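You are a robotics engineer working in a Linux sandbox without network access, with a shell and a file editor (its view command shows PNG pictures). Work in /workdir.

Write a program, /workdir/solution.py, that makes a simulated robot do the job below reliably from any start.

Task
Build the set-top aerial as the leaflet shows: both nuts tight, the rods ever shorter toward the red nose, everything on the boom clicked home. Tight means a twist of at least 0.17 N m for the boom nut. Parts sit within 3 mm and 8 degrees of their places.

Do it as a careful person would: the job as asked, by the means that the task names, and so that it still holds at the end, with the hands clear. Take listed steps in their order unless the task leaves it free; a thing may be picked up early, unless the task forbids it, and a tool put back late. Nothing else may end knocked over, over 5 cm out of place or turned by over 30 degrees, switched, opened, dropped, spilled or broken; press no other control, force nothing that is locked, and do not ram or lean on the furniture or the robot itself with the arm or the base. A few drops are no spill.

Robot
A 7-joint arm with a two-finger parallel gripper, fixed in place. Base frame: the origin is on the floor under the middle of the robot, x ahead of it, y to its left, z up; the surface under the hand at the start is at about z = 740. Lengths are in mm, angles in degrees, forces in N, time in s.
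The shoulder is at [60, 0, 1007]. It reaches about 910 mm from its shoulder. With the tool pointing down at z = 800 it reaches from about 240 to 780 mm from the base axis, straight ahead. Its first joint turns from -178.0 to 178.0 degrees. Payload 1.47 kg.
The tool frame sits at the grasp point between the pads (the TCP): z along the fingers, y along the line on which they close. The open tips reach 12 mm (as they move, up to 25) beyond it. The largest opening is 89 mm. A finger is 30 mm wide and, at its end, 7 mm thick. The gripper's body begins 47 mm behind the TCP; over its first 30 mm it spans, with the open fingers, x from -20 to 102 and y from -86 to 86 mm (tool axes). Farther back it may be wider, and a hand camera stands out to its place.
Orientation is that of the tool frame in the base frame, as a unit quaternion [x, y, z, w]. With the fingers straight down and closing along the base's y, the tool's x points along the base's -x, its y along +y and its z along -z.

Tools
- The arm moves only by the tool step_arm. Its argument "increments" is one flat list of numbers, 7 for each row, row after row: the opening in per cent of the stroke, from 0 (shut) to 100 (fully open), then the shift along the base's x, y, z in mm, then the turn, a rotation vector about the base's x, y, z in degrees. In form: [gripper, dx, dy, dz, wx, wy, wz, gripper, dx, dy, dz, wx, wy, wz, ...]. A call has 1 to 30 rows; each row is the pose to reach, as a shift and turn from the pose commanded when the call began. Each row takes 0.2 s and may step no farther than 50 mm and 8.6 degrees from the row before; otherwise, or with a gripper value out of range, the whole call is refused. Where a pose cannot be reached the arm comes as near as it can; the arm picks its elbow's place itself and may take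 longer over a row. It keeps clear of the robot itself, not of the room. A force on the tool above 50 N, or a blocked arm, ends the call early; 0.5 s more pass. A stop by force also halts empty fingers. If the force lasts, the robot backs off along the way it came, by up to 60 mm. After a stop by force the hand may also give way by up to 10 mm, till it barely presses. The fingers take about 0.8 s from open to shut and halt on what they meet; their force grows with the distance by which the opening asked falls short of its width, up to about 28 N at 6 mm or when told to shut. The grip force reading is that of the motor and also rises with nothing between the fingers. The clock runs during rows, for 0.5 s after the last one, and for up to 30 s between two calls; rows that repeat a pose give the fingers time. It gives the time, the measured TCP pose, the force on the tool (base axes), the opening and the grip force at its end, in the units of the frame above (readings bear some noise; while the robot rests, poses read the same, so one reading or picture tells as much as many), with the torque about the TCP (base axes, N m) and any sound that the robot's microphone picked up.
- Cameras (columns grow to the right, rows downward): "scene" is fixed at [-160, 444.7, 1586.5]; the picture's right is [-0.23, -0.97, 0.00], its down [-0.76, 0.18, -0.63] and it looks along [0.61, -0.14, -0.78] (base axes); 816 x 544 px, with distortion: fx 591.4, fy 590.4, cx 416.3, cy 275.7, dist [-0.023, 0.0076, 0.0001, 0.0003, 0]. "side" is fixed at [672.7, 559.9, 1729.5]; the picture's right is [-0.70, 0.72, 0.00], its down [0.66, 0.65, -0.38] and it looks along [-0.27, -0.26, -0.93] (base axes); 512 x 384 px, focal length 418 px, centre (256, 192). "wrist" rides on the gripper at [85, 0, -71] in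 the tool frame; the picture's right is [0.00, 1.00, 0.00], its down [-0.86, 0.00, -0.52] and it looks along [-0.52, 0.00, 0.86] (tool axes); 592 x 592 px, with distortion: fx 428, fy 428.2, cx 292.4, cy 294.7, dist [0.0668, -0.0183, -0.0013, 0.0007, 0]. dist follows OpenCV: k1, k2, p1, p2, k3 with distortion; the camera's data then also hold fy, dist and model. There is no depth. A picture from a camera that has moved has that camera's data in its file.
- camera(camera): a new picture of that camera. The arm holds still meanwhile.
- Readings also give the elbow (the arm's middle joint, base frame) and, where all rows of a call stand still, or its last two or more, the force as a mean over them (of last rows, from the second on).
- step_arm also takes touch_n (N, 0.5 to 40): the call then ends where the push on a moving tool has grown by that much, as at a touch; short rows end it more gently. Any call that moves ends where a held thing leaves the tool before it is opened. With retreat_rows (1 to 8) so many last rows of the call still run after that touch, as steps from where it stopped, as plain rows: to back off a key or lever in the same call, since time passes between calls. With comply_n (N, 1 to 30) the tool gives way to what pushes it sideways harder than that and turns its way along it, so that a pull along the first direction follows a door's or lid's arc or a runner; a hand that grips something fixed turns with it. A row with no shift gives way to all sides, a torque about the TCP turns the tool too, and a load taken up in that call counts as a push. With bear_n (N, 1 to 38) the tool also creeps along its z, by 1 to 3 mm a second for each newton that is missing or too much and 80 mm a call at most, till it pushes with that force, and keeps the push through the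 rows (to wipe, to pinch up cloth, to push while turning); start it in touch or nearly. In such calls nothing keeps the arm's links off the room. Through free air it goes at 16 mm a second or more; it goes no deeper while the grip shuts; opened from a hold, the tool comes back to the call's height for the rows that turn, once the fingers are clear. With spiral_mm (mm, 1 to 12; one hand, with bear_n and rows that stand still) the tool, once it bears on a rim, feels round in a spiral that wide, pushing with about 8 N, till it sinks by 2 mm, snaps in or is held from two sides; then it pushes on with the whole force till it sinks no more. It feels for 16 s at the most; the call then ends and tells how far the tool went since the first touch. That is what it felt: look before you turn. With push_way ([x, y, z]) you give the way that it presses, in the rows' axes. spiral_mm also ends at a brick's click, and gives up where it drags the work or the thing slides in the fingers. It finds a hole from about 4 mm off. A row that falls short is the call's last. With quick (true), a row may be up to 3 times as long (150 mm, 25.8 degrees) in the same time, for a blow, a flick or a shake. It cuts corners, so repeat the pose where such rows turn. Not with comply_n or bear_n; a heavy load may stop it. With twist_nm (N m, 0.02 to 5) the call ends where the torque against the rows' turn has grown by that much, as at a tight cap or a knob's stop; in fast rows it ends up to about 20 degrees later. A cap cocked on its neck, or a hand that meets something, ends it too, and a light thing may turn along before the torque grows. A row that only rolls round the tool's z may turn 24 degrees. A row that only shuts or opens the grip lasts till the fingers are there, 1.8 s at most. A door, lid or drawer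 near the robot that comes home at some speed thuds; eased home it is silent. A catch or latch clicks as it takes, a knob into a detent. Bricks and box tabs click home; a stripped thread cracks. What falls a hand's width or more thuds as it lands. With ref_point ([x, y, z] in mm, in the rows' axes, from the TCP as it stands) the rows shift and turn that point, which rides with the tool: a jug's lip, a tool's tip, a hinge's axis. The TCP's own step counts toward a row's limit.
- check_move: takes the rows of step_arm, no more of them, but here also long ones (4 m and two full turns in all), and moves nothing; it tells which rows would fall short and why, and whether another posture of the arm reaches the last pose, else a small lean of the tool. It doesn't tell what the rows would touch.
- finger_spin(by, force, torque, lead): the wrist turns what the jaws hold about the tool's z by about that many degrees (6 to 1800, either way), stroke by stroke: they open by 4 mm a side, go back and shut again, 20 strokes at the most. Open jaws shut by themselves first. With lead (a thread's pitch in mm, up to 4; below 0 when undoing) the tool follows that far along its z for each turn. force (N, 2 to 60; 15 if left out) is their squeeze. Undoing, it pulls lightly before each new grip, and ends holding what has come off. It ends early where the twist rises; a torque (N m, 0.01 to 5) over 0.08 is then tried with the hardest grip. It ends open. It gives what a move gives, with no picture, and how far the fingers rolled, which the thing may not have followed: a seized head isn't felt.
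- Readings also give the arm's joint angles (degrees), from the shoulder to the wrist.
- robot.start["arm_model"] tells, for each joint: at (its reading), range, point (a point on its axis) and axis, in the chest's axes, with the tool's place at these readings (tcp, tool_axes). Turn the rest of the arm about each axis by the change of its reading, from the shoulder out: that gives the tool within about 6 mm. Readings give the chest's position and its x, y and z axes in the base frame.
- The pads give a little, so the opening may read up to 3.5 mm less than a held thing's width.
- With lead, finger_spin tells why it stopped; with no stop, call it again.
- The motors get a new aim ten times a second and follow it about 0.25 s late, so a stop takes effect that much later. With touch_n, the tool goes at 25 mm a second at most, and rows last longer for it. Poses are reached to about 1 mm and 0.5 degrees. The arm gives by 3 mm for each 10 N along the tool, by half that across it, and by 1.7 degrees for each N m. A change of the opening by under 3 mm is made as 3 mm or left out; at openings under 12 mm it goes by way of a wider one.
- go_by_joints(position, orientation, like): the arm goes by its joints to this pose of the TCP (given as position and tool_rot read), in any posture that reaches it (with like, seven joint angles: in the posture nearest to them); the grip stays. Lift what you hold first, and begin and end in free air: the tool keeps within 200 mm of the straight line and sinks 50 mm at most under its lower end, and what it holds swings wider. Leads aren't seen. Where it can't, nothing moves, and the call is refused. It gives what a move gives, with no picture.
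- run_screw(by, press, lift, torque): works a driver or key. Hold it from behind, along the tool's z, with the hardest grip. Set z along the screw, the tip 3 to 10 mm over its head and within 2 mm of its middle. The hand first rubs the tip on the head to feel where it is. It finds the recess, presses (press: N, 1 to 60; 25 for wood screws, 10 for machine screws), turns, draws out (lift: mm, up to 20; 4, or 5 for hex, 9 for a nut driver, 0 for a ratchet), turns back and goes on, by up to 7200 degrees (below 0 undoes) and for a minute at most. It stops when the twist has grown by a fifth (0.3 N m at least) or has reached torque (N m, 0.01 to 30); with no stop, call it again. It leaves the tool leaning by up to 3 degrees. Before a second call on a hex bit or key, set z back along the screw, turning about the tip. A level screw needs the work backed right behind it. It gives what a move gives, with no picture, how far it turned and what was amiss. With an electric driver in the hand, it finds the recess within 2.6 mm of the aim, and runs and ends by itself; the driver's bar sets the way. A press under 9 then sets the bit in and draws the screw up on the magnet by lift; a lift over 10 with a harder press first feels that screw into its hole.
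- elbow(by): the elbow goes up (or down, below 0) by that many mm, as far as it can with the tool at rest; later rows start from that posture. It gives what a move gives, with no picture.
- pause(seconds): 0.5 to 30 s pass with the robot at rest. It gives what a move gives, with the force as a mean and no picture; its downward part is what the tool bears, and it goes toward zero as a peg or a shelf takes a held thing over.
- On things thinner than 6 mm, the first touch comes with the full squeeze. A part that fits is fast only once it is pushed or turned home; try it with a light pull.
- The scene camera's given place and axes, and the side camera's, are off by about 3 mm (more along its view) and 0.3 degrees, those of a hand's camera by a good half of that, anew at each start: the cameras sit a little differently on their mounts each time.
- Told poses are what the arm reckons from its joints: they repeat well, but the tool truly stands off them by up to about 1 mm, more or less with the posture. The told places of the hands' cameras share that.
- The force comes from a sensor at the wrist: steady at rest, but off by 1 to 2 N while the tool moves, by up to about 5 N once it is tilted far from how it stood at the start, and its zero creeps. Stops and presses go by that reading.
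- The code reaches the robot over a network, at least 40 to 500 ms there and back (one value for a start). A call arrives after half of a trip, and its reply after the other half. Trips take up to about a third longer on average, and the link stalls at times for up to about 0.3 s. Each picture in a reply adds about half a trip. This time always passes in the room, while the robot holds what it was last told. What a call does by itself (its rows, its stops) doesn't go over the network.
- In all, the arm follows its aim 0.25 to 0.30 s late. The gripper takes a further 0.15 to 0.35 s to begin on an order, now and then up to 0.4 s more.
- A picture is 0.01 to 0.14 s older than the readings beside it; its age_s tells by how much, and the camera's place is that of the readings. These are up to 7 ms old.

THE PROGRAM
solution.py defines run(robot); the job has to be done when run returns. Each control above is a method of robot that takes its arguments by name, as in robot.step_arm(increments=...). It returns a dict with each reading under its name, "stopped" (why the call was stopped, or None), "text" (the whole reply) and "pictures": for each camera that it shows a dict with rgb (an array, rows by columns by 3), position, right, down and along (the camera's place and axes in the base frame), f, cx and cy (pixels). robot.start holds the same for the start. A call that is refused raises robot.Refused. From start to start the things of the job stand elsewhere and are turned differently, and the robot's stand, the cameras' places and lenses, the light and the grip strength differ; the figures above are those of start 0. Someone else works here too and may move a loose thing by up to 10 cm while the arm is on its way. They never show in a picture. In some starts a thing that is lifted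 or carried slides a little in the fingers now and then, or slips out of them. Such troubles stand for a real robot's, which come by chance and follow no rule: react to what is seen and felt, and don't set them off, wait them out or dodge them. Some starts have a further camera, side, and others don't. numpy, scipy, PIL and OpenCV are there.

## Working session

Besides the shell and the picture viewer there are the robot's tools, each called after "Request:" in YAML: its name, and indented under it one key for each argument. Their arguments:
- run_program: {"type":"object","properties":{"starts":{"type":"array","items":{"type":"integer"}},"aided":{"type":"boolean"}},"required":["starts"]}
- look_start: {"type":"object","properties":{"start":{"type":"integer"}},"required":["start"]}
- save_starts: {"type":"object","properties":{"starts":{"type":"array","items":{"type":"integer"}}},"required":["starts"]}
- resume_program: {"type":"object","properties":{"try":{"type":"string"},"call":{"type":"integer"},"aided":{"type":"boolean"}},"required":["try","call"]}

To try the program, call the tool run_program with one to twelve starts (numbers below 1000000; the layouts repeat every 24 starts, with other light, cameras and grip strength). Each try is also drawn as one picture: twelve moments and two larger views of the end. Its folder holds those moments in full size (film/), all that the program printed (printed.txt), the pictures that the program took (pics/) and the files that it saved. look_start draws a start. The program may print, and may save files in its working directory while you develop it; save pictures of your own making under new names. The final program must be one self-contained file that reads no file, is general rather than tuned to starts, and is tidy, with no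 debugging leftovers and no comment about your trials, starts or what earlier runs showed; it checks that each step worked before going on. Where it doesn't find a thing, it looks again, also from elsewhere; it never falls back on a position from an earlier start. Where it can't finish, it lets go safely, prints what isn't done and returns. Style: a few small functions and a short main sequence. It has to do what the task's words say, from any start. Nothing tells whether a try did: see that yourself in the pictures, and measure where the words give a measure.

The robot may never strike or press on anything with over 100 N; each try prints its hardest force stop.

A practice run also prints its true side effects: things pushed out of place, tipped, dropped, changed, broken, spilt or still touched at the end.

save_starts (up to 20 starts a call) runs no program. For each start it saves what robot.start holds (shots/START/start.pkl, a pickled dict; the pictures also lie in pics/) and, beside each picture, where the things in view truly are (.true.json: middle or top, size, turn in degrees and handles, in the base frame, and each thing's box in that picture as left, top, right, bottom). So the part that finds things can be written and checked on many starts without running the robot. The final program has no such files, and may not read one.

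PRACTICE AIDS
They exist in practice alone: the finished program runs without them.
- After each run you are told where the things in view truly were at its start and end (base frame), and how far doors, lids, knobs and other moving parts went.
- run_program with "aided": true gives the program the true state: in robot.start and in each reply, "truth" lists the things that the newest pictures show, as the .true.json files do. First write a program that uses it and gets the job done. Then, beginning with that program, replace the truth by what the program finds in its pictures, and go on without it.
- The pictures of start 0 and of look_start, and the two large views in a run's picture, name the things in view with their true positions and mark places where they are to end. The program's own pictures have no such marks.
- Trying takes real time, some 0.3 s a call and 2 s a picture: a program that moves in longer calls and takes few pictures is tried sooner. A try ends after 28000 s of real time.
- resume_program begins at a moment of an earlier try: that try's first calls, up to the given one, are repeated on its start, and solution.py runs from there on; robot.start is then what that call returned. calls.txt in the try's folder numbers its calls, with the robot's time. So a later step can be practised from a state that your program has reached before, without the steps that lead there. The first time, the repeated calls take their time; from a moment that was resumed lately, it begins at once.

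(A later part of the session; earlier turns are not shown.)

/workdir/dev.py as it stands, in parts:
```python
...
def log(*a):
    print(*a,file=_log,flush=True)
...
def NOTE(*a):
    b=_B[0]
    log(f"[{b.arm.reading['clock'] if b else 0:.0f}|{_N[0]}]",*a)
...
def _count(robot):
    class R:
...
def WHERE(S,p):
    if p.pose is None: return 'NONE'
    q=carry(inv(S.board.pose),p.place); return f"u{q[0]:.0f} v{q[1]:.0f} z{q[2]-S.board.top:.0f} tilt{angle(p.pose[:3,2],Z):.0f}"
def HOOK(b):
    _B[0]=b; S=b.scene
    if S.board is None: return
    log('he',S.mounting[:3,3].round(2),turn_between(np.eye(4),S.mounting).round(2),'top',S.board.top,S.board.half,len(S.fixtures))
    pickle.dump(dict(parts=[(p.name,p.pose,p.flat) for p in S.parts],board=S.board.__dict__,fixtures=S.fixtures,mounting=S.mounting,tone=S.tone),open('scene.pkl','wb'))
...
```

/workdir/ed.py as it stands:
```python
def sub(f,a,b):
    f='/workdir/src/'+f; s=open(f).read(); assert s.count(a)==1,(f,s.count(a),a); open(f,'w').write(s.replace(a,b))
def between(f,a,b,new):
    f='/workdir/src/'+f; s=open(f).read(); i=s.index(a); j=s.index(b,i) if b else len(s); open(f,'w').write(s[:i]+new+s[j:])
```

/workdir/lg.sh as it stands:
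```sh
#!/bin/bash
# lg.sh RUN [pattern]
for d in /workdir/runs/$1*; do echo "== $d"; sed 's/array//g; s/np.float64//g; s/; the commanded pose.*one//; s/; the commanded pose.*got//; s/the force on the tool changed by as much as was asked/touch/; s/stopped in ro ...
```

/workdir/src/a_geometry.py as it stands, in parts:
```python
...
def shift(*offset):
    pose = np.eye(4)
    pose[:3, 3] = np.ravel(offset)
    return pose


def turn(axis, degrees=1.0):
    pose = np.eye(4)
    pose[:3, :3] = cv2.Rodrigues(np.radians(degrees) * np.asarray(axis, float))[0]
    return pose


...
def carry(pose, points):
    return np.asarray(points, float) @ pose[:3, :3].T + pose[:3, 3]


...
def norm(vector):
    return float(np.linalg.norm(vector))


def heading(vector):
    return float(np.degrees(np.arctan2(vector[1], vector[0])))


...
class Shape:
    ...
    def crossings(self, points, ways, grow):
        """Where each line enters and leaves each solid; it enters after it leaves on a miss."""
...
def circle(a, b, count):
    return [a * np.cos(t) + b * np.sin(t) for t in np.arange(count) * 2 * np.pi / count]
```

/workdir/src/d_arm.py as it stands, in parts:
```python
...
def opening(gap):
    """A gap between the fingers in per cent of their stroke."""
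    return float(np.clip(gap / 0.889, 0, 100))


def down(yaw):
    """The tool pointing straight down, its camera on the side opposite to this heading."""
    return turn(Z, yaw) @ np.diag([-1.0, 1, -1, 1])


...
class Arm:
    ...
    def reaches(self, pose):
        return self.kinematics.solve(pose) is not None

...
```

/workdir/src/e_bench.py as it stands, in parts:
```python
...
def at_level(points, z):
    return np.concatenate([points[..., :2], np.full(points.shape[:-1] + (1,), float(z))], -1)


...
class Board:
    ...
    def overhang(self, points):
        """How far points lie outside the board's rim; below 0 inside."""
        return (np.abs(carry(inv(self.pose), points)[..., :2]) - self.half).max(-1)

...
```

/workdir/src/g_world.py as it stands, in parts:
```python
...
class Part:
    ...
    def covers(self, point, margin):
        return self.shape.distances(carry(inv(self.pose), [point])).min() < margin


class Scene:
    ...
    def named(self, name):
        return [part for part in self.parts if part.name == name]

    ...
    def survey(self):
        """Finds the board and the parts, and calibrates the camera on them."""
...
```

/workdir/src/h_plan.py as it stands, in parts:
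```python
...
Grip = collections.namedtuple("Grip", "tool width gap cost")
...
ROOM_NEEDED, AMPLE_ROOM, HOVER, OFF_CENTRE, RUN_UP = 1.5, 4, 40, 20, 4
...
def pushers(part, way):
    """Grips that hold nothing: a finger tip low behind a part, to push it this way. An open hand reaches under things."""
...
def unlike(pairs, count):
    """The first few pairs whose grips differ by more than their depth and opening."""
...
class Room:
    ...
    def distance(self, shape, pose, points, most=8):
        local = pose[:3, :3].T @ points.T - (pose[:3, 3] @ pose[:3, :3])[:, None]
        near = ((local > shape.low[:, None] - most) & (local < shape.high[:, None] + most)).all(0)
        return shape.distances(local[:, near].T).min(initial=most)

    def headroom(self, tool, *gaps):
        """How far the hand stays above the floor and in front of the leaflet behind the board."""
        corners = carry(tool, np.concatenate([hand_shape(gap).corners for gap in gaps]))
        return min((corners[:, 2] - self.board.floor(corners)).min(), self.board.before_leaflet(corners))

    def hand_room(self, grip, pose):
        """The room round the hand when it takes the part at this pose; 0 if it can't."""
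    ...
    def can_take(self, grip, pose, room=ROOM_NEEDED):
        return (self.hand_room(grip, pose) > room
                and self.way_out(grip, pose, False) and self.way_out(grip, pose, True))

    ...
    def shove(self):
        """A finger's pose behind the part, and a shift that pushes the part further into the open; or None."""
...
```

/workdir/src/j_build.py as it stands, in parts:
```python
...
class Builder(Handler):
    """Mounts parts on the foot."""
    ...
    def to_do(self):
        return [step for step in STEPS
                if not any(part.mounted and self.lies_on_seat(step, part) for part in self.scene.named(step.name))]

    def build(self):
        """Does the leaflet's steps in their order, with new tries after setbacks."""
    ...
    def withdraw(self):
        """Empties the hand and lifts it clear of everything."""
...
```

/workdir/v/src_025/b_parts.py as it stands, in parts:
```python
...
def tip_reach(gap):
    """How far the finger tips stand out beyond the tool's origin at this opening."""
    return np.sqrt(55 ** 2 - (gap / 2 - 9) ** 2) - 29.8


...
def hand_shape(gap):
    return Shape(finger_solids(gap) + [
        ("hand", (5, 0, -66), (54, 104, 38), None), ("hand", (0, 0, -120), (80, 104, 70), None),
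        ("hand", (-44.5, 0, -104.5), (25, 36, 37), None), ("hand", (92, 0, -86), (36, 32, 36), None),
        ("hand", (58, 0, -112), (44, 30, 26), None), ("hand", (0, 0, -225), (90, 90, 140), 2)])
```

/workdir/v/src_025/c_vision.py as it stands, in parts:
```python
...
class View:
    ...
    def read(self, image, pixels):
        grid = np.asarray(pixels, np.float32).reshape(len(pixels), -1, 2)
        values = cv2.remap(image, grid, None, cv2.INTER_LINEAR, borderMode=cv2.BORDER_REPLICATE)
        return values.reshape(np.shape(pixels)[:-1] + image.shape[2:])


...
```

```bash
cd /workdir; cat > e.py <<'EOF'
from ed import *
between('h_plan.py','def pushers(','def unlike(','''def pushers(part, way):
    """Grips that hold nothing: a finger tip low behind a part, to push it this way. An open hand reaches under things."""
    cloud, base = part.cloud, part.cloud[:, 2].min()
    for aside, lean, side, yaw, gap in itertools.product((0, 9, -9), (0, 20, 45, -20), (0, 20, -20), range(0, 360, 90), (0, 55)):
        if (not gap or (lean > 0 and yaw % 180)) and (not aside or yaw % 180):
            hand, tool = hand_shape(gap), turn(Z, heading(way)) @ turn(Y, -lean) @ turn(X, side) @ down(yaw)
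            tip = carry(tool, (aside, -np.sign(tool[2, 1]) * gap * 0.56, tip_reach(gap)))
            tool = shift(*(part.place - tip)[:2], base + 3 - carry(tool, hand.corners)[:, 2].min()) @ tool
            enter, leave = hand.crossings(carry(inv(tool), cloud), -way[None] @ tool[:3, :3], 0)
            contacts = np.where(leave > enter, enter, np.inf).min(1)
            if contacts.min() < 10 and cloud[contacts.argmin(), 2] < base + 22:
                yield Grip(inv(part.pose) @ shift(way * (contacts.min() - RUN_UP)) @ tool, gap, gap, 0)


''')
between('h_plan.py','    def slides(self):','    def shove(self):','''    def ease(self, grips, pose):
        """The most room that one of some grips finds round the part at a pose."""
        rooms = [(self.distance(hand_shape(grip.gap), pose @ grip.tool, self.points), pose @ grip.tool) for grip in grips]
        return next((room for room, tool in sorted(rooms, key=lambda pair: -pair[0])
                     if self.arm.reaches(shift(Z * 100) @ tool) and self.headroom(tool, 20) > 0), -20)

    def slides(self):
        """The shifts that the part is free to make on what it lies on, and that leave it easier to take; best first."""
        part, foot, rated = self.part, self.scene.foot, []
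        plain = [grip for grip, _ in unlike(zip(self.grips, self.grips), 10)]
        ease, on_foot = self.ease(plain, part.pose), part.cloud[:, 2].min() > self.board.top + 9
        for way in circle(X, Y, 16):
            for far in range(6, 103, 6):
                pose, place = shift(way * far) @ part.pose, part.place + way * far
                if (self.distance(part.shape, shift(Z * 1.5) @ pose, self.apart) < 0.5
                        or self.board.overhang(place) > max(self.board.overhang(part.place), -25)
                        or (on_foot and not foot.covers(at_level(place, foot.place[2]), -5))):
                    break
                rated.append((self.ease(plain, pose) - ease - far / 40, way * far))
        return [slide for gain, slide in sorted(rated, key=lambda pair: -pair[0]) if gain > 1]

''')
EOF
python3 e.py; export OPENBLAS_NUM_THREADS=1; A=$(grep -hE "FAIL" v/mc0.txt | cut -d' ' -f1); B=$(grep -hE "FAIL" v/mc1.txt | cut -d' ' -f1); (timeout 560 python3 mc.py d $A > v/mc2.txt 2>&1 &) ; timeout 560 python3 mc.py d $B > v/mc3.txt 2>&1; sleep 45; cat v/mc2.txt v/mc3.txt | grep -E "SHOVE|FAIL|TIME|Err"| cut -c1-230
```

```text
2012 L20 n3 nut tilt90 u-159 v44 z760 yaw46 11s SHOVE L20 g0 [ -0. -18.] | FAIL nut tilt 90 at [-159.   26.  760.]
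2016 L5 n4 nut tilt0 u127 v41 z770 yaw-123 7s SHOVE L45 g55 [-2.  6.] | nut 0>0 L0>0 @[166 -57]
2020 L0 n5 box tilt90 u-179 v68 z760 yaw46 5s SHOVE L28 g0 [-6. -2.] | box 90>8 L15>67 @[-59 -81]
2028 L13 n3 nut tilt90 u-79 v43 z774 yaw-117 8s FAIL nut tilt 90 at [-79.  43. 774.]
2054 L16 n3 nut tilt90 u-72 v7 z774 yaw222 5s FAIL nut tilt 90 at [-72.   7. 774.]
2060 L3 n5 box tilt180 u-160 v24 z756 yaw113 5s FAIL box tilt 180 at [-160.   24.  756.]
2066 L21 n6 lid tilt180 u-164 v40 z752 yaw175 5s FAIL lid tilt 180 at [-164.   40.  752.]
2086 L9 n6 lid tilt0 u-190 v47 z758 yaw-125 10s rod 240 0>0 L30>30 @[-218 -105] | SHOVE L28 g0 [ 0. 90.] | lid 0>0 L15>15 @[-50 -81]
2092 L22 n3 nut tilt90 u-133 v17 z774 yaw218 4s FAIL nut tilt 90 at [-133.   17.  774.]
2096 L23 n6 lid tilt90 u-165 v39 z760 yaw-129 10s SHOVE L28 g55 [-5. 11.] | SHOVE L28 g0 [-8. -8.] | FAIL lid tilt 90 at [-178.   41.  760.]
2100 L23 n5 box tilt0 u-131 v39 z787 yaw62 3s FAIL box tilt 0 at [-131.   39.  787.]
2037 L20 n5 box tilt180 u-76 v38 z770 yaw31 9s SHOVE L0 g0 [-2. -6.] | FAIL box tilt 180 at [-78.  32. 770.]
2057 L15 n5 box tilt90 u-163 v45 z765 yaw111 6s SHOVE L48 g55 [-9. 22.] | box 90>90 L0>0 @[-50 -56] | box 90>0 L15>75 @[-50 -81]
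2073 L7 n4 nut tilt90 u56 v15 z774 yaw-106 16s SHOVE L28 g0 [ 0. 12.] | FAIL nut tilt 90 at [ 56.  27. 774.]
2075 L13 n6 lid tilt180 u-182 v-0 z752 yaw190 5s rod 240 0>0 L30>30 @[-194  -81] | SHOVE L28 g0 [-18.   0.] | lid 180>102 L0>78 @[-191 -146] | lid 90>0 L30>60 @[ -50 -105]
2083 L9 n4 nut tilt0 u72 v38 z770 yaw159 13s SHOVE L20 g0 [-2. -6.] | FAIL nut tilt 0 at [ 70.  32. 770.]
2097 L3 n5 box tilt180 u-179 v30 z756 yaw-76 9s FAIL box tilt 180 at [-179.   30.  756.]
2111 L21 n3 nut tilt0 u-162 v12 z756 yaw-47 13s SHOVE L20 g0 [ 0. 12.] | FAIL nut tilt 0 at [-162.   24.  756.]
2113 L21 n3 nut tilt90 u-60 v49 z774 yaw139 5s FAIL nut tilt 90 at [-60.  49. 774.]
```

```bash
cd /workdir; cat > e.py <<'EOF'
from ed import *
between('h_plan.py','    def ease(self','    def shove(self):','''    def slides(self):
        """The shifts that the part is free to make on what it lies on, and that leave it easier to take; best first."""
        part, foot, base, rated = self.part, self.scene.foot, self.part.cloud[:, 2].min(), []
        things = cKDTree(self.points[self.points[:, 2] > base + 3, :2])
        plain = [grip for grip, _ in unlike(zip(self.grips, self.grips), 12)]
        for way in circle(X, Y, 16):
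            for far in range(6, 103, 6):
                pose, place = shift(way * far) @ part.pose, part.place + way * far
                if (self.distance(part.shape, shift(Z * 1.5) @ pose, self.apart) < 0.5
                        or self.board.overhang(place) > max(self.board.overhang(part.place), -25)
                        or (base > self.board.top + 9 and not foot.covers(at_level(place, foot.place[2]), -5))):
                    break
                before, after = np.minimum(things.query([part.place[:2], place[:2]])[0], 35)
                takeable = any(self.hand_room(grip, pose) > AMPLE_ROOM for grip in plain)
                rated.append((after - before + 30 * takeable - far / 20, way * far))
        return [slide for gain, slide in sorted(rated, key=lambda pair: -pair[0]) if gain > 2]

''')
EOF
python3 e.py; export OPENBLAS_NUM_THREADS=1; A=$(grep -hE "FAIL" v/mc0.txt | cut -d' ' -f1); B=$(grep -hE "FAIL" v/mc1.txt | cut -d' ' -f1); (timeout 560 python3 mc.py d $A > v/mc2.txt 2>&1 &) ; timeout 560 python3 mc.py d $B > v/mc3.txt 2>&1; sleep 45; cat v/mc2.txt v/mc3.txt | grep -E "SHOVE|FAIL|TIME|Err"| cut -c1-200
```

```text
2012 L20 n3 nut tilt90 u-159 v44 z760 yaw46 19s SHOVE L48 g55 [ 0. 12.] | SHOVE L48 g55 [-2.  6.] | nut 90>8 L21>67 @[-51 -82]
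2016 L5 n4 nut tilt0 u127 v41 z770 yaw-123 10s SHOVE L45 g55 [-2.  6.] | nut 0>0 L0>0 @[166 -57]
2020 L0 n5 box tilt90 u-179 v68 z760 yaw46 7s SHOVE L48 g55 [0. 6.] | box 90>90 L0>0 @[-37 -81] | box 90>0 L30>60 @[-62 -81]
2028 L13 n3 nut tilt90 u-79 v43 z774 yaw-117 10s SHOVE L48 g55 [ 0. 12.] | nut 90>8 L15>67 @[-49 -81]
2054 L16 n3 nut tilt90 u-72 v7 z774 yaw222 9s FAIL nut tilt 90 at [-72.   7. 774.]
2060 L3 n5 box tilt180 u-160 v24 z756 yaw113 98s SHOVE L20 g0 [ 0. 18.] | SHOVE L20 g0 [ -7. -17.] | SHOVE L20 g0 [ 0. 18.] | SHOVE L0 g0 [ -0. -18.] | SHOVE L20 g0 [ 0. 18.] | SHOVE L0 g0 [ -0. -18.]
2066 L21 n6 lid tilt180 u-164 v40 z752 yaw175 9s SHOVE L48 g55 [ 0. 24.] | FAIL lid tilt 180 at [-164.   64.  752.]
2086 L9 n6 lid tilt0 u-190 v47 z758 yaw-125 11s rod 240 0>0 L30>30 @[-218 -105] | SHOVE L28 g0 [ 0. 90.] | lid 0>0 L15>15 @[-50 -81]
2092 L22 n3 nut tilt90 u-133 v17 z774 yaw218 5s FAIL nut tilt 90 at [-133.   17.  774.]
2096 L23 n6 lid tilt90 u-165 v39 z760 yaw-129 9s SHOVE L48 g55 [ 0. 30.] | FAIL lid tilt 90 at [-165.   69.  760.]
2100 L23 n5 box tilt0 u-131 v39 z787 yaw62 8s SHOVE L48 g55 [ 0. 18.] | box 0>0 L0>0 @[-50 -81]
2110 L18 n0 pillar tilt0 u-106 v40 z782 yaw153 38s SHOVE L0 g0 [ 33. -14.]
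2118 L4 n3 nut tilt90 u-156 v16 z760 yaw123 7s FAIL nut tilt 90 at [-156.   16.  760.]
2037 L20 n5 box tilt180 u-76 v38 z770 yaw31 23s SHOVE L48 g55 [ 0. 18.] | FAIL box tilt 180 at [-76.  56. 770.]
2057 L15 n5 box tilt90 u-163 v45 z765 yaw111 9s SHOVE L48 g55 [-9. 22.] | box 90>90 L0>0 @[-50 -56] | box 90>0 L15>75 @[-50 -81]
2073 L7 n4 nut tilt90 u56 v15 z774 yaw-106 13s SHOVE L48 g55 [ 0. 30.] | nut 90>8 L15>67 @[ 23 -81]
2075 L13 n6 lid tilt180 u-182 v-0 z752 yaw190 5s rod 240 0>0 L30>30 @[-194  -81] | SHOVE L28 g55 [-28. -11.] | lid 180>102 L0>78 @[-191 -146] | lid 90>0 L30>60 @[ -50 -105]
2083 L9 n4 nut tilt0 u72 v38 z770 yaw159 9s SHOVE L45 g55 [ 9. 22.]
2097 L3 n5 box tilt180 u-179 v30 z756 yaw-76 28s SHOVE L0 g0 [-0. -6.] | SHOVE L28 g0 [-5. 11.] | rod 240 0>0 L15>15 @[-218 -105] | box 180>90 L15>75 @[-25 -81] | box 90>0 L30>60 @[-50 -81]
2111 L21 n3 nut tilt0 u-162 v12 z756 yaw-47 100s SHOVE L20 g0 [ 0. 12.] | SHOVE L20 g55 [0. 6.] | SHOVE L0 g0 [-0. -6.] | SHOVE L20 g55 [0. 6.] | SHOVE L0 g0 [-0. -6.] | SHOVE L20 g55 [0. 6.] | SHOVE 
2113 L21 n3 nut tilt90 u-60 v49 z774 yaw139 7s SHOVE L20 g0 [-33.  14.] | nut 90>8 L15>67 @[167 -58]
```

```bash
cd /workdir; cat > e.py <<'EOF'
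from ed import *
between('h_plan.py','    def slides(self):','    def shove(self):','''    def slides(self):
        """The shifts that the part is free to make on what it lies on, and that leave it easier to take; best first."""
        part, foot, base, rated = self.part, self.scene.foot, self.part.cloud[:, 2].min(), []
        things = cKDTree(self.points[self.points[:, 2] > base + 3, :2])
        plain = [grip for grip, _ in unlike(zip(self.grips, self.grips), 12)]

        def ease(slide):
            return (min(things.query((part.place + slide)[:2])[0], 35) - norm(slide) / 20
                    + 30 * any(self.can_take(grip, shift(slide) @ part.pose, 3) for grip in plain))

        for way in circle(X, Y, 16):
            for slide in np.arange(6, 103, 8)[:, None] * way:
                place = at_level(part.place + slide, foot.place[2])
                if (self.distance(part.shape, shift(slide + Z * 1.5) @ part.pose, self.apart) < 0.5
                        or self.board.overhang(place) > max(self.board.overhang(part.place), -25)
                        or (base > self.board.top + 9 and not foot.covers(place, -5))):
                    break
                rated.append((ease(slide), slide))
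        now = ease(0 * X)
        return [slide for rating, slide in sorted(rated, key=lambda pair: -pair[0]) if rating > now + 2]

''')
EOF
python3 e.py; export OPENBLAS_NUM_THREADS=1; (timeout 560 python3 mc.py d 2060 2111 2097 2118 2012 2020 > v/mc2.txt 2>&1 &) ; timeout 560 python3 mc.py d 2110 2113 2100 2083 2075 2086 > v/mc3.txt 2>&1; sleep 25; cat v/mc2.txt v/mc3.txt | cut -c1-200
```

```text
2060 L3 n5 box tilt180 u-160 v24 z756 yaw113 14s SHOVE L20 g0 [ 0. 22.] | SHOVE L48 g55 [ 0. 14.] | box 180>102 L0>78 @[ 322 -114] | box 90>0 L30>60 @[ 58 -93]
2111 L21 n3 nut tilt0 u-162 v12 z756 yaw-47 15s SHOVE L20 g55 [-0. -6.] | FAIL nut tilt 0 at [-162.    6.  756.]
2097 L3 n5 box tilt180 u-179 v30 z756 yaw-76 26s SHOVE L20 g0 [ 0. 14.] | SHOVE L48 g55 [ 0. 30.] | box 180>102 L0>78 @[ 331 -105] | box 90>0 L30>60 @[ 58 -93]
2118 L4 n3 nut tilt90 u-156 v16 z760 yaw123 6s FAIL nut tilt 90 at [-156.   16.  760.]
2012 L20 n3 nut tilt90 u-159 v44 z760 yaw46 11s SHOVE L48 g55 [ 0. 14.] | FAIL nut tilt 90 at [-159.   58.  760.]
2020 L0 n5 box tilt90 u-179 v68 z760 yaw46 5s SHOVE L48 g55 [0. 6.] | box 90>90 L0>0 @[-37 -81] | box 90>0 L30>60 @[-62 -81]
2110 L18 n0 pillar tilt0 u-106 v40 z782 yaw153 39s SHOVE L0 g0 [ 35. -15.]
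2113 L21 n3 nut tilt90 u-60 v49 z774 yaw139 8s SHOVE L20 g0 [-35.  15.] | nut 90>8 L15>67 @[167 -58]
2100 L23 n5 box tilt0 u-131 v39 z787 yaw62 4s SHOVE L48 g55 [ 0. 14.] | box 0>0 L15>15 @[-50 -81]
2083 L9 n4 nut tilt0 u72 v38 z770 yaw159 10s SHOVE L45 g55 [ 8. 20.]
2075 L13 n6 lid tilt180 u-182 v-0 z752 yaw190 8s rod 240 0>0 L30>30 @[-194  -81] | SHOVE L20 g0 [  8. -20.] | lid 180>122 L15>73 @[-189 -145] | lid 90>0 L30>60 @[ -50 -105]
2086 L9 n6 lid tilt0 u-190 v47 z758 yaw-125 11s rod 240 0>0 L30>30 @[-218 -105] | SHOVE L28 g0 [ 0. 86.] | lid 0>0 L15>15 @[-50 -81]
```

```bash
cd /workdir; cat > stress.py <<'EOF'
exec(open('/workdir/dev.py').read())
import random, inspect
P_DROP=0.5
def run(robot):
    rnd=random.Random(int(time.time()*1000)); R=_count(robot); plain=R.step_arm; st=dict(plan=None,seen=set())
    b=Builder(R); HOOK(b)
    take=b.take
    def take2(part,grip):
        take(part,grip); st['plan']=None
        if id(part) not in st['seen']:
            st['seen'].add(id(part))
            if rnd.random()<P_DROP*(0.4 if part.name in('boom','pillar') else 1): st['plan']=rnd.choice(['way','way','seat'])
    b.take=take2
    def step_arm(increments,**kw):
        names=[f.function for f in inspect.stack()[:9]]; rows=np.reshape(increments,(-1,7))
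        if b.scene.in_hand and ((st['plan']=='way' and 'travel' in names and len(rows)>5) or (st['plan'] and 'aim_at' in names)):
            k=rnd.randrange(len(rows)) if 'travel' in names else 0; st['plan']=None
            rows=rows[:k+1] if k else np.zeros((1,7)); rows=np.r_[rows,rows[-1:],rows[-1:],rows[-1:]]; rows[max(k-1,0):,0]=opening(b.grip.width+14)
            plain(increments=rows.ravel().tolist()); r=plain(increments=[0.]*7*4); r['stopped']='left the tool'
            q=carry(inv(b.scene.board.pose),r['position']); NOTE('DROP',b.scene.in_hand.name,q[:2].round(),round(q[2]-748)); return r
        return plain(increments=increments,**kw)
    R.step_arm=step_arm
    try:
        b.scene.survey(); HOOK(b); skipped=[]; to_do=b.to_do; b.to_do=lambda:[s for s in to_do() if s not in skipped]
        while b.to_do():
            try: b.build()
            except GiveUp as e:
                s=b.to_do()[0]; NOTE('GAVEUP',e,[WHERE(b.scene,p) for p in b.scene.named(s.name)]); print('GAVEUP',e); skipped.append(s)
                if s.name in('pillar','boom') or len(skipped)>3: break
                if s.name=='box': skipped.append(STEPS[6])
        b.withdraw()
    except Exception:
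        import traceback; log(traceback.format_exc())
    log('real',time.time()-_T)
EOF
echo "exec(open('/workdir/stress.py').read())" > solution.py
```

```text
(no output)
```

Request:
run_program:
  starts: [97,98,99,100]
  aided: true

```text
start 97: the program ran to its end; ended at 2129 s after 984 calls; force stops 0; side effects: none; picture: runs/026_start97/film.png
truly, at the start (base frame, mm): aerial boom middle [402.0, 329.0, 763.0], turned -45.0 degrees; boom pillar middle [225.0, 518.0, 768.0], turned -100.0 degrees; boom pillar middle [401.0, 439.0, 768.0], turned -20.0 degrees; boom nut middle [511.0, 295.0, 754.0], turned -10.0 degrees; boom nut middle [732.0, 368.0, 754.0], turned 52.0 degrees; aerial rod middle [682.0, 244.0, 760.0], turned -45.0 degrees; aerial rod middle [341.0, 585.0, 760.0], turned -45.0 degrees; aerial rod middle [736.0, 191.0, 760.0], turned -45.0 degrees; aerial rod middle [288.0, 639.0, 760.0], turned -45.0 degrees; aerial rod middle [655.0, 271.0, 760.0], turned -45.0 degrees; aerial rod middle [185.0, 593.0, 757.0], turned -43.0 degrees; aerial rod middle [314.0, 612.0, 760.0], turned -45.0 degrees; aerial rod middle [709.0, 217.0, 760.0], turned -45.0 degrees; twin-rod reflector middle [541.0, 534.0, 779.0], turned 45.0 degrees; terminal box middle [438.0, 226.0, 758.0], turned -108.0 degrees; terminal box lid middle [468.0, 352.0, 755.0], turned -45.0 degrees
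truly, at the end (base frame, mm): aerial boom middle [507.0, 436.0, 809.0], turned -45.0 degrees; boom pillar middle [427.0, 515.0, 782.0], turned -149.0 degrees; boom pillar middle [585.0, 358.0, 782.0], turned -66.0 degrees; boom nut middle [428.0, 515.0, 822.0], turned 80.0 degrees; boom nut middle [585.0, 358.0, 822.0], turned 98.0 degrees; aerial rod middle [448.0, 494.0, 818.0], turned -45.0 degrees; aerial rod middle [471.0, 472.0, 818.0], turned 135.0 degrees; aerial rod middle [494.0, 449.0, 818.0], turned -45.0 degrees; aerial rod middle [516.0, 426.0, 818.0], turned 135.0 degrees; aerial rod middle [539.0, 404.0, 818.0], turned -45.0 degrees; aerial rod middle [562.0, 381.0, 818.0], turned 135.0 degrees; aerial rod middle [607.0, 336.0, 818.0], turned -45.0 degrees; aerial rod middle [630.0, 313.0, 818.0], turned -45.0 degrees; twin-rod reflector middle [382.0, 561.0, 837.0], turned 135.0 degrees; terminal box middle [405.0, 538.0, 822.0], turned 135.0 degrees; terminal box lid middle [404.0, 538.0, 841.0], turned -45.0 degrees
GAVEUP the lid is nowhere to be seen

start 98: the program ran to its end; ended at 2287 s after 813 calls; force stops 0; side effects: none; picture: runs/026_start98/film.png
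truly, at the start (base frame, mm): aerial boom middle [402.0, 400.0, 763.0], turned -45.0 degrees; boom pillar middle [349.0, 515.0, 768.0], turned -71.0 degrees; boom pillar middle [431.0, 293.0, 760.0], turned 179.0 degrees; boom nut middle [483.0, 385.0, 754.0], turned -138.0 degrees; boom nut middle [582.0, 344.0, 754.0], turned -12.0 degrees; aerial rod middle [682.0, 315.0, 760.0], turned -45.0 degrees; aerial rod middle [342.0, 655.0, 760.0], turned -45.0 degrees; aerial rod middle [736.0, 261.0, 760.0], turned -45.0 degrees; aerial rod middle [288.0, 709.0, 760.0], turned -45.0 degrees; aerial rod middle [655.0, 342.0, 760.0], turned -45.0 degrees; aerial rod middle [261.0, 736.0, 760.0], turned -45.0 degrees; aerial rod middle [315.0, 682.0, 760.0], turned -45.0 degrees; aerial rod middle [709.0, 288.0, 760.0], turned -45.0 degrees; twin-rod reflector middle [542.0, 578.0, 779.0], turned -136.0 degrees; terminal box middle [428.0, 463.0, 764.0], turned -45.0 degrees; terminal box lid middle [452.0, 415.0, 755.0], turned -48.0 degrees
truly, at the end (base frame, mm): aerial boom middle [506.0, 505.0, 809.0], turned -45.0 degrees; boom pillar middle [426.0, 585.0, 782.0], turned -107.0 degrees; boom pillar middle [584.0, 427.0, 782.0], turned 114.0 degrees; boom nut middle [427.0, 585.0, 822.0], turned -104.0 degrees; boom nut middle [584.0, 428.0, 822.0], turned -142.0 degrees; aerial rod middle [447.0, 564.0, 818.0], turned -45.0 degrees; aerial rod middle [470.0, 541.0, 818.0], turned 135.0 degrees; aerial rod middle [493.0, 519.0, 818.0], turned 135.0 degrees; aerial rod middle [515.0, 496.0, 818.0], turned -45.0 degrees; aerial rod middle [538.0, 473.0, 818.0], turned -45.0 degrees; aerial rod middle [561.0, 451.0, 818.0], turned 135.0 degrees; aerial rod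 middle [606.0, 405.0, 818.0], turned 135.0 degrees; aerial rod middle [628.0, 383.0, 818.0], turned 135.0 degrees; twin-rod reflector middle [543.0, 578.0, 779.0], turned -136.0 degrees; terminal box middle [404.0, 608.0, 822.0], turned 135.0 degrees; terminal box lid middle [404.0, 608.0, 839.0], turned 135.0 degrees
GAVEUP the reflector could not be mounted

start 99: the program ran to its end; ended at 2739 s after 1166 calls; force stops 0; side effects: none; picture: runs/026_start99/film.png
truly, at the start (base frame, mm): aerial boom middle [367.0, 294.0, 763.0], turned -45.0 degrees; boom pillar middle [319.0, 504.0, 768.0], turned -118.0 degrees; boom pillar middle [331.0, 446.0, 768.0], turned -59.0 degrees; boom nut middle [423.0, 185.0, 754.0], turned -59.0 degrees; boom nut middle [516.0, 234.0, 754.0], turned -45.0 degrees; aerial rod middle [647.0, 209.0, 760.0], turned -45.0 degrees; aerial rod middle [306.0, 550.0, 760.0], turned -45.0 degrees; aerial rod middle [726.0, 123.0, 754.0], turned -32.0 degrees; aerial rod middle [252.0, 603.0, 760.0], turned -45.0 degrees; aerial rod middle [620.0, 236.0, 760.0], turned -45.0 degrees; aerial rod middle [160.0, 589.0, 757.0], turned 147.0 degrees; aerial rod middle [279.0, 576.0, 760.0], turned -45.0 degrees; aerial rod middle [674.0, 182.0, 760.0], turned -45.0 degrees; twin-rod reflector middle [514.0, 499.0, 779.0], turned 50.0 degrees; terminal box middle [377.0, 543.0, 760.0], turned 114.0 degrees; terminal box lid middle [612.0, 292.0, 755.0], turned -38.0 degrees
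truly, at the end (base frame, mm): aerial boom middle [472.0, 398.0, 809.0], turned -45.0 degrees; boom pillar middle [548.0, 322.0, 782.0], turned -177.0 degrees; boom pillar middle [392.0, 479.0, 782.0], turned -81.0 degrees; boom nut middle [549.0, 322.0, 822.0], turned 23.0 degrees; boom nut middle [392.0, 479.0, 822.0], turned 5.0 degrees; aerial rod middle [413.0, 457.0, 818.0], turned -45.0 degrees; aerial rod middle [436.0, 434.0, 818.0], turned -45.0 degrees; aerial rod middle [458.0, 412.0, 818.0], turned -46.0 degrees; aerial rod middle [481.0, 389.0, 818.0], turned -45.0 degrees; aerial rod middle [503.0, 366.0, 818.0], turned -46.0 degrees; aerial rod middle [526.0, 344.0, 818.0], turned -45.0 degrees; aerial rod middle [571.0, 298.0, 818.0], turned -46.0 degrees; aerial rod middle [593.0, 275.0, 817.0], turned 135.0 degrees; twin-rod reflector middle [276.0, 556.0, 757.0], turned -56.0 degrees; terminal box middle [369.0, 501.0, 822.0], turned 135.0 degrees; terminal box lid middle [369.0, 501.0, 839.0], turned 135.0 degrees
GAVEUP the reflector is nowhere to be seen

start 100: the program ran to its end; ended at 2954 s after 1507 calls; force stops 0; side effects: none; picture: runs/026_start100/film.png
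truly, at the start (base frame, mm): aerial boom middle [402.0, 329.0, 763.0], turned -45.0 degrees; boom pillar middle [316.0, 490.0, 768.0], turned 180.0 degrees; boom pillar middle [408.0, 567.0, 768.0], turned 57.0 degrees; boom nut middle [699.0, 370.0, 754.0], turned -58.0 degrees; boom nut middle [561.0, 241.0, 754.0], turned 121.0 degrees; aerial rod middle [682.0, 244.0, 760.0], turned -45.0 degrees; aerial rod middle [341.0, 585.0, 760.0], turned -45.0 degrees; aerial rod middle [736.0, 191.0, 760.0], turned -45.0 degrees; aerial rod middle [288.0, 639.0, 760.0], turned -45.0 degrees; aerial rod middle [655.0, 271.0, 760.0], turned -45.0 degrees; aerial rod middle [261.0, 665.0, 760.0], turned -45.0 degrees; aerial rod middle [314.0, 612.0, 760.0], turned -45.0 degrees; aerial rod middle [709.0, 217.0, 760.0], turned -45.0 degrees; twin-rod reflector middle [541.0, 534.0, 779.0], turned 45.0 degrees; terminal box middle [329.0, 319.0, 754.0], turned -135.0 degrees; terminal box lid middle [468.0, 352.0, 755.0], turned -45.0 degrees
truly, at the end (base frame, mm): aerial boom middle [508.0, 435.0, 809.0], turned -45.0 degrees; boom pillar middle [428.0, 515.0, 782.0], turned 147.0 degrees; boom pillar middle [585.0, 358.0, 782.0], turned -17.0 degrees; boom nut middle [364.0, 385.0, 754.0], turned 25.0 degrees; boom nut middle [585.0, 358.0, 822.0], turned -93.0 degrees; aerial rod middle [449.0, 493.0, 818.0], turned -45.0 degrees; aerial rod middle [472.0, 471.0, 818.0], turned 135.0 degrees; aerial rod middle [494.0, 448.0, 818.0], turned 135.0 degrees; aerial rod middle [517.0, 425.0, 818.0], turned 135.0 degrees; aerial rod middle [539.0, 403.0, 818.0], turned -45.0 degrees; aerial rod middle [562.0, 380.0, 818.0], turned 135.0 degrees; aerial rod middle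 [607.0, 334.0, 818.0], turned -45.0 degrees; aerial rod middle [629.0, 312.0, 818.0], turned 135.0 degrees; twin-rod reflector middle [383.0, 560.0, 837.0], turned -45.0 degrees; terminal box middle [405.0, 537.0, 822.0], turned 135.0 degrees; terminal box lid middle [405.0, 537.0, 839.0], turned -45.0 degrees
GAVEUP the nut could not be mounted
```

```bash
cd /workdir; ./lg.sh 026 "SETBACK|no way|secure|trail|strayed|pop|Trace|Error|rearrange|detect.*NONE|DROP|GAVE|shove" 100
```

```text
== /workdir/runs/026_start100
[238|117] DROP nut [-114. 27.] 137
[242|117] SETBACK nut the hand was stopped on its way left the tool
[266|130] detect nut 0.0 False NONE
[315|154] no way nut u180 v120 z8 tilt0
[315|154] rearrange nut u178 v113 z17 tilt104 > 104 lean 15 15 ((25.0), (38.0)) [-17. 0. -1.] [-58. 
[330|159] SETBACK nut the nut is not where it should be None
[347|167] rearrange nut u202 v77 z92 tilt88 > 8 lean 34 66 ((25.0), (38.0)) [-15. 9. 26.] [-51. -82.
[358|172] SETBACK nut the nut is not where it should be None
[373|178] rearrange nut u179 v120 z8 tilt0 > 0 lean 15 15 ((25.0), (38.0)) [-3. -6. 33.] [-50. -81. 
[403|191] SETBACK nut the hand was stopped on its way row 20: the held thing left the tool
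[429|206] no way nut u-242 v74 z13 tilt90
[429|206] rearrange rod 240 u-226 v16 z18 tilt0 > 0 lean 30 30 ((17.6), (24.6)) [0. -8. 32.] [-218. 
[456|221] rearrange nut u-51 v-31 z4 tilt180 > 180 lean 0 0 ((25.0), (38.0)) [-10. 6. -17.] [-50. -8
[503|249] rearrange nut u-242 v74 z13 tilt90 > 90 lean 0 0 ((25.0), (38.0)) [-16. 0. -3.] [-162. -57
[512|253] SETBACK nut the nut is not where it should be None
[539|266] rearrange nut u-50 v-79 z4 tilt180 > 114 lean 0 66 ((25.0), (38.0)) [11. -0. -17.] [-42. -
[558|276] SETBACK nut the hand was stopped on its way row 18: the held thing left the tool
[586|291] rearrange nut u-477 v115 z83 tilt4 > 0 lean 45 41 ((25.0), (38.0)) [2. -6. 32.] [-170. -57
[602|296] SETBACK nut the nut is not where it should be None
[602|296] rearrange nut u-71 v-80 z4 tilt180 > 114 lean 0 66 ((25.0), (38.0)) [11. -3. -17.] [-33. -
[652|321] rearrange nut u-197 v118 z8 tilt0 > 0 lean 45 45 ((25.0), (38.0)) [-8. 2. 32.] [-86. -69. 
[666|326] SETBACK nut the nut is not where it should be None
[682|333] rearrange nut u-16 v-100 z4 tilt180 > 114 lean 0 66 ((25.0), (38.0)) [11. -3. -17.] [-57. 
[732|358] strayed nut 0.07
[742|364] SETBACK nut the nut is not where it should be None
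[766|376] detect nut 0.01 False NONE
[809|395] detect nut 0 False NONE
[845|415] detect nut 0 False NONE
[894|436] detect nut 0 False NONE
[894|436] rearrange nut u-41 v-86 z4 tilt180 > 114 lean 0 66 ((25.0), (38.0)) [11. -3. -17.] [-21. -
[944|459] rearrange nut u-162 v72 z40 tilt95 > 95 lean 0 0 ((25.0), (38.0)) [-16. 0. 7.] [-82. -81. 
[951|463] SETBACK nut the nut is not where it should be None
[951|463] GAVEUP the nut could not be mounted ['u-2 v-102 z4 tilt180', 'u-162 v72 z40 tilt95']
[974|474] detect nut 0.0 False NONE
[1018|495] detect nut 0 False NONE
[1051|512] detect nut 0 False NONE
[1100|533] detect nut 0 False NONE
[1100|533] rearrange nut u-2 v-102 z4 tilt180 > 114 lean 0 66 ((25.0), (38.0)) [-3. 11. -17.] [-43. 
[1154|563] rearrange nut u-62 v-87 z4 tilt180 > 114 lean 0 66 ((25.0), (38.0)) [3. -11. -17.] [-18. 
[1202|590] rearrange nut u-97 v105 z19 tilt178 > 178 lean 2 2 ((25.0), (38.0)) [-8. 8. -17.] [-170. 
[1221|597] SETBACK nut the fingers missed it None
[1245|609] no way nut u-37 v-104 z4 tilt180
[1245|609] rearrange nut u-36 v-97 z21 tilt92 > 0 lean 30 62 ((25.0), (38.0)) [-14. 0. 29.] [-86. -6
[1257|613] SETBACK nut the nut is not where it should be None
[1280|622] rearrange nut u-187 v95 z13 tilt90 > 90 lean 15 15 ((12.7), (25.7)) [-18. -5. 6.] [-177. 
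[1289|627] SETBACK nut the nut is not where it should be None
[1312|639] detect nut 0.0 False NONE
[1358|661] detect nut 0 False NONE
[1392|679] detect nut 0 False NONE
[1441|700] detect nut 0 False NONE
[1441|700] rearrange nut u-38 v-103 z4 tilt180 > 114 lean 0 66 ((25.0), (38.0)) [3. 11. -17.] [-57. 
[1490|724] no way nut u-89 v100 z12 tilt90
[1490|724] rearrange reflector u-49 v123 z20 tilt0 > 0 lean 10 10 (6.8, 19.8) [-3. 34. 77.] [178. -1
[1523|739] rearrange nut u-40 v-87 z4 tilt180 > 114 lean 0 66 ((25.0), (38.0)) [3. 11. -17.] [-81. -
[1575|765] strayed nut 0.13
[1756|791] rearrange box u-42 v-188 z6 tilt102 > 102 lean 3 3 ((33.6), (46.6)) [-21. 0. 20.] [-47. -
[1797|815] rearrange box u-29 v-66 z13 tilt80 > 0 lean 15 65 ((33.6), (46.6)) [-17. -0. 32.] [-26. -
[1957|932] DROP rod 260 [58. 24.] 138
[1961|932] SETBACK rod 260 the hand was stopped on its way left the tool
[1990|945] detect rod 260 0.01 True NONE
[2037|966] detect rod 260 0 False NONE
[2070|983] rearrange rod 260 u79 v15 z80 tilt37 > 0 lean 0 37 ((17.6), (30.6)) [-0. 18. 42.] [34. -1
[2109|1008] SETBACK rod 260 the hand was stopped on its way row 8: the held thing left the tool
[2138|1023] detect rod 260 0.06 True NONE
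[2180|1042] rearrange rod 260 u-74 v2 z76 tilt35 > 0 lean 0 35 ((17.6), (30.6)) [0. 13. 36.] [34. -1
[2244|1084] rearrange rod 240 u-219 v-104 z18 tilt0 > 0 lean 30 30 ((17.6), (30.6)) [-0. -8. 32.] [-
[2386|1176] DROP rod 200 [-199. 21.] 178
[2392|1176] SETBACK rod 200 the hand was stopped on its way left the tool
[2416|1189] strayed rod 140 0.33
[2416|1189] rearrange rod 200 u-240 v19 z18 tilt0 > 0 lean 10 10 (6.8, 13.8) [3. -34. 37.] [-302. -1
[2486|1233] rearrange rod 180 u219 v20 z18 tilt0 > 0 lean 30 30 ((17.6), (30.6)) [0. -10. 34.] [214.
[2564|1288] DROP rod 160 [-144. 22.] 177
[2571|1288] SETBACK rod 160 the hand was stopped on its way left the tool
[2596|1301] rearrange rod 160 u-129 v-18 z102 tilt157 > 157 lean 6 6 ((17.6), (30.6)) [0. 8. -3.] [1
[2646|1326] rearrange rod 160 u186 v-51 z7 tilt180 > 114 lean 15 51 (6.8, 13.8) [-6. -46. -5.] [318.
[2694|1350] rearrange rod 160 u329 v-141 z9 tilt90 > 8 lean 30 52 (6.8, 19.8) [-19. -46. 29.] [296. 
[2785|1406] SETBACK rod 140 the fingers met something None
[2868|1459] DROP rod 120 [285. 22.] 88
[2872|1459] SETBACK rod 120 the hand was stopped on its way left the tool
== /workdir/runs/026_start97
[218|92] SETBACK boom it did not come away freely row 5: the held thing left the tool
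[483|161] rearrange nut u208 v142 z8 tilt0 > 0 lean 15 15 ((25.0), (38.0)) [-3. -6. 33.] [154. -69. 
[715|213] rearrange box u96 v-175 z8 tilt99 > 99 lean 9 9 ((32.7), (45.7)) [-15. -3. 16.] [-62. -104
[762|237] rearrange box u-39 v-107 z12 tilt90 > 0 lean 30 60 ((33.6), (46.6)) [-21. -0. 37.] [-38. -
[854|296] DROP lid [-144. 30.] 146
[859|296] SETBACK lid the hand was stopped on its way left the tool
[887|309] detect lid 0.0 False NONE
[931|328] detect lid 0 False NONE
[965|345] detect lid 0 False NONE
[1016|366] detect lid 0 False NONE
[1016|366] GAVEUP the lid is nowhere to be seen ['NONE']
[1016|366] rearrange rod 240 u-223 v20 z18 tilt0 > 0 lean 30 30 ((17.6), (24.6)) [-0. -8. 32.] [-242
[1039|379] DROP rod 240 [-230. -30.] 121
[1042|379] SETBACK reflector the hand was stopped on its way left the tool
[1075|395] rearrange rod 240 u-227 v-5 z18 tilt0 > 0 lean 45 45 ((17.6), (22.1)) [0. 16. 33.] [-242.
[1103|409] rearrange reflector u-45 v125 z20 tilt0 > 0 lean 10 10 (6.8, 19.8) [-3. 34. 77.] [-50. -8
[1125|421] DROP reflector [-31. -9.] 142
[1132|421] SETBACK reflector the hand was stopped on its way left the tool
[1161|435] rearrange reflector u-37 v-26 z55 tilt99 > 0 lean 19 80 (6.8, 19.8) [-18. 41. 61.] [-38. 
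[1198|455] SETBACK reflector the reflector is not where it should be None
[1358|557] DROP rod 220 [129. 25.] 141
[1363|557] SETBACK rod 220 the hand was stopped on its way left the tool
[1392|570] detect rod 220 0.05 False NONE
[1438|591] rearrange rod 220 u149 v12 z79 tilt45 > 0 lean 16 29 ((17.6), (22.1)) [-0. 9. 34.] [82. -
[1522|646] DROP rod 200 [-72. 27.] 140
[1527|646] SETBACK rod 200 the hand was stopped on its way left the tool
[1555|659] rearrange rod 200 u-99 v-7 z66 tilt102 > 15 lean 23 64 (6.8, 19.8) [15. -101. 22.] [158. 
[1627|693] SETBACK rod 200 the hand was stopped on its way None
[1660|709] rearrange rod 200 u159 v-100 z9 tilt90 > 8 lean 30 52 (6.8, 19.8) [-19. -86. 29.] [44. -1
[1738|754] rearrange rod 180 u221 v19 z18 tilt0 > 0 lean 30 30 ((17.6), (30.6)) [0. -10. 34.] [226. 
[1810|800] rearrange rod 160 u-334 v-84 z9 tilt90 > 15 lean 20 55 (6.8, 13.8) [-22. 34. 26.] [-306. 
[1985|912] DROP rod 120 [216. 26.] 126
[1992|912] SETBACK rod 120 the hand was stopped on its way left the tool
[2027|930] rearrange rod 120 u161 v73 z11 tilt87 > 15 lean 15 57 (6.8, 13.8) [22. -31. 25.] [229. -1
== /workdir/runs/026_start98
[162|72] no way reflector u-26 v105 z20 tilt0
[446|139] DROP nut [110. 27.] 137
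[450|139] SETBACK nut the hand was stopped on its way left the tool
[744|231] DROP lid [-66. -20.] 114
[751|231] SETBACK lid the hand was stopped on its way left the tool
[792|249] SETBACK lid the lid is not where it should be None
[880|296] rearrange rod 240 u-223 v17 z18 tilt0 > 0 lean 30 30 ((17.6), (24.6)) [-0. 8. 32.] [-2. -8
[920|313] no way reflector u-26 v105 z20 tilt0
[967|320] no way reflector u-26 v105 z20 tilt0
[1017|328] no way reflector u-26 v105 z20 tilt0
[1065|334] no way reflector u-26 v105 z20 tilt0
[1113|340] no way reflector u-26 v105 z20 tilt0
[1165|350] no way reflector u-26 v106 z20 tilt0
[1215|358] no way reflector u-26 v106 z20 tilt0
[1263|364] no way reflector u-26 v105 z20 tilt0
[1313|372] no way reflector u-26 v105 z20 tilt0
[1363|380] no way reflector u-26 v105 z20 tilt0
[1411|386] no way reflector u-26 v105 z20 tilt0
[1461|394] no way reflector u-26 v105 z20 tilt0
[1511|402] no way reflector u-26 v105 z20 tilt0
[1561|410] no way reflector u-26 v105 z20 tilt0
[1561|410] GAVEUP the reflector could not be mounted ['u-26 v105 z20 tilt0']
[1678|466] rearrange rod 220 u336 v19 z18 tilt0 > 0 lean 15 15 ((17.6), (22.1)) [0. 7. 45.] [286. -1
[1744|507] rearrange rod 200 u-299 v17 z18 tilt0 > 0 lean 15 15 ((17.6), (30.6)) [0. -3. 48.] [-218.
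[1766|516] SETBACK rod 200 the fingers met something None
[1781|524] rearrange rod 200 u-299 v17 z18 tilt0 > 0 lean 15 15 ((17.6), (22.1)) [0. 4. 45.] [-218. 
[1845|563] rearrange rod 180 u221 v19 z18 tilt0 > 0 lean 30 30 ((17.6), (30.6)) [0. -10. 34.] [214. 
[1907|604] rearrange rod 160 u-337 v17 z18 tilt0 > 0 lean 15 15 ((17.6), (30.6)) [0. 4. 33.] [-218. 
[1974|646] rearrange rod 140 u-261 v17 z18 tilt0 > 0 lean 15 15 ((17.6), (30.6)) [0. 6. 39.] [-218. 
[2058|702] DROP rod 120 [173. 27.] 136
[2063|702] SETBACK rod 120 the hand was stopped on its way left the tool
[2095|717] detect rod 120 0.09 False NONE
[2146|741] rearrange rod 120 u173 v28 z77 tilt179 > 102 lean 30 47 (6.8, 19.8) [-11. -46. -1.] [257.
[2199|764] rearrange rod 120 u272 v-141 z9 tilt90 > 8 lean 30 52 (6.8, 19.8) [-19. 46. 29.] [275. -1
== /workdir/runs/026_start99
[278|116] rearrange box u-159 v58 z12 tilt90 > 90 lean 0 0 ((32.7), (45.7)) [-30. 11. 16.] [-87. -81
[299|128] DROP box [-111. -9.] 136
[304|128] SETBACK nut the hand was stopped on its way left the tool
[536|175] rearrange lid u176 v52 z10 tilt0 > 0 lean 0 0 ((24.0), (31.0)) [-0. -11. 29.] [58. -81. 74
[544|179] SETBACK nut the lid is not where it should be None
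[583|200] DROP nut [115. -78.] 74
[589|200] SETBACK nut the hand was stopped on its way left the tool
[809|244] rearrange box u-144 v-91 z17 tilt90 > 0 lean 15 75 ((23.6), (36.6)) [0. 19. 41.] [-62. -81
[929|313] rearrange rod 240 u-222 v16 z18 tilt0 > 0 lean 30 30 ((17.6), (24.6)) [0. -10. 34.] [-2. -
[982|343] DROP reflector [-174. 26.] 152
[986|343] SETBACK reflector the hand was stopped on its way left the tool
[1020|359] detect reflector 0.21 False NONE
[1066|376] detect reflector 0.24 False NONE
[1102|391] detect reflector 0.23 False NONE
[1164|418] detect reflector 0.24 False NONE
[1164|418] GAVEUP the reflector is nowhere to be seen ['NONE']
[1190|433] DROP rod 260 [-80. 26.] 136
[1195|433] SETBACK rod 260 the hand was stopped on its way left the tool
[1224|446] rearrange rod 260 u-80 v26 z77 tilt179 > 104 lean 30 47 (6.8, 19.8) [10. -46. 0.] [-189. 
[1237|453] SETBACK rod 260 the fingers met something None
[1259|462] rearrange rod 260 u-80 v26 z77 tilt178 > 105 lean 30 46 (6.8, 19.8) [9. 46. 0.] [-223. -1
[1274|469] SETBACK rod 260 the fingers met something None
[1297|477] rearrange rod 260 u-80 v26 z77 tilt178 > 106 lean 30 46 (6.8, 19.8) [9. 46. 0.] [-223. -1
[1310|484] SETBACK rod 260 the fingers met something None
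[1334|493] rearrange rod 260 u-80 v26 z76 tilt177 > 108 lean 30 45 (6.8, 19.8) [9. 46. -0.] [-223. -
[1362|505] SETBACK rod 260 the hand was stopped on its way row 18: the held thing left the tool
[1393|520] strayed rod 240 0.09
[1393|520] no way rod 260 u-55 v-73 z9 tilt90
[1393|520] rearrange rod 240 u-5 v-82 z18 tilt0 > 0 lean 0 0 ((17.6), (30.6)) [0. 0. 43.] [58. -117.
[1430|534] rearrange rod 260 u-55 v-73 z9 tilt90 > 15 lean 15 60 (6.8, 13.8) [-21. 34. 23.] [252. -1
[1568|610] rearrange rod 220 u376 v14 z0 tilt175 > 122 lean 10 51 (6.8, 13.8) [3. 45. -6.] [334. -12
[1630|638] rearrange rod 220 u334 v-112 z9 tilt90 > 8 lean 30 52 (6.8, 19.8) [19. 46. 29.] [300. -10
[1748|703] DROP rod 200 [-240. 18.] 115
[1754|703] SETBACK rod 200 the hand was stopped on its way left the tool
[1782|716] no way rod 200 u-209 v-18 z23 tilt17
[1782|716] rearrange rod 140 u-265 v16 z18 tilt0 > 0 lean 0 0 ((17.6), (30.6)) [0. -0. 34.] [-290. 3
[1820|722] SETBACK rod 200 the hand was stopped on its way None
[1843|731] rearrange rod 200 u-208 v-18 z23 tilt15 > 0 lean 46 57 ((17.6), (30.6)) [0. -19. 30.] [-1
[1862|738] SETBACK rod 200 the fingers met something None
[1887|747] rearrange rod 200 u-194 v-33 z11 tilt120 > 120 lean 30 30 ((24.5), (31.5)) [-25. 0. 12.] 
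[1950|773] strayed rod 140 0.14
[1950|773] rearrange rod 200 u-190 v-69 z9 tilt90 > 15 lean 20 55 (6.8, 13.8) [22. 34. 26.] [-199. -
[2008|801] strayed rod 140 0.08
[2048|827] rearrange rod 180 u223 v19 z18 tilt0 > 0 lean 30 30 ((17.6), (30.6)) [-0. -11. 37.] [226.
[2111|869] rearrange rod 160 u-357 v-62 z9 tilt90 > 8 lean 30 52 (6.8, 19.8) [-19. -34. 29.] [-268. 
[2175|896] rearrange rod 160 u-285 v-105 z19 tilt14 > 0 lean 14 0 ((17.6), (30.6)) [0. -0. 34.] [-26
[2187|903] SETBACK rod 160 the fingers met something None
[2255|937] rearrange rod 140 u-295 v19 z9 tilt90 > 15 lean 20 55 (6.8, 13.8) [22. -34. 26.] [-258. -
[2270|948] DROP rod 140 [-293. -22.] 82
[2275|948] SETBACK rod 140 the hand was stopped on its way left the tool
[2306|962] rearrange rod 140 u-299 v15 z9 tilt90 > 15 lean 20 55 (6.8, 13.8) [22. 34. 26.] [-294. -2
[2334|974] SETBACK rod 140 the hand was stopped on its way row 8: the held thing left the tool
[2362|987] rearrange rod 140 u-325 v-13 z11 tilt89 > 8 lean 30 51 (6.8, 19.8) [19. -37. 29.] [-300. 
[2493|1055] DROP rod 120 [175. 26.] 136
[2498|1055] SETBACK rod 120 the hand was stopped on its way left the tool
[2529|1070] detect rod 120 0.05 False NONE
[2577|1089] rearrange rod 120 u175 v27 z77 tilt180 > 102 lean 30 48 (6.8, 19.8) [-11. 46. -1.] [217.
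[2645|1115] rearrange rod 120 u201 v-141 z9 tilt90 > 8 lean 30 52 (6.8, 19.8) [-19. -46. 29.] [204. 
```

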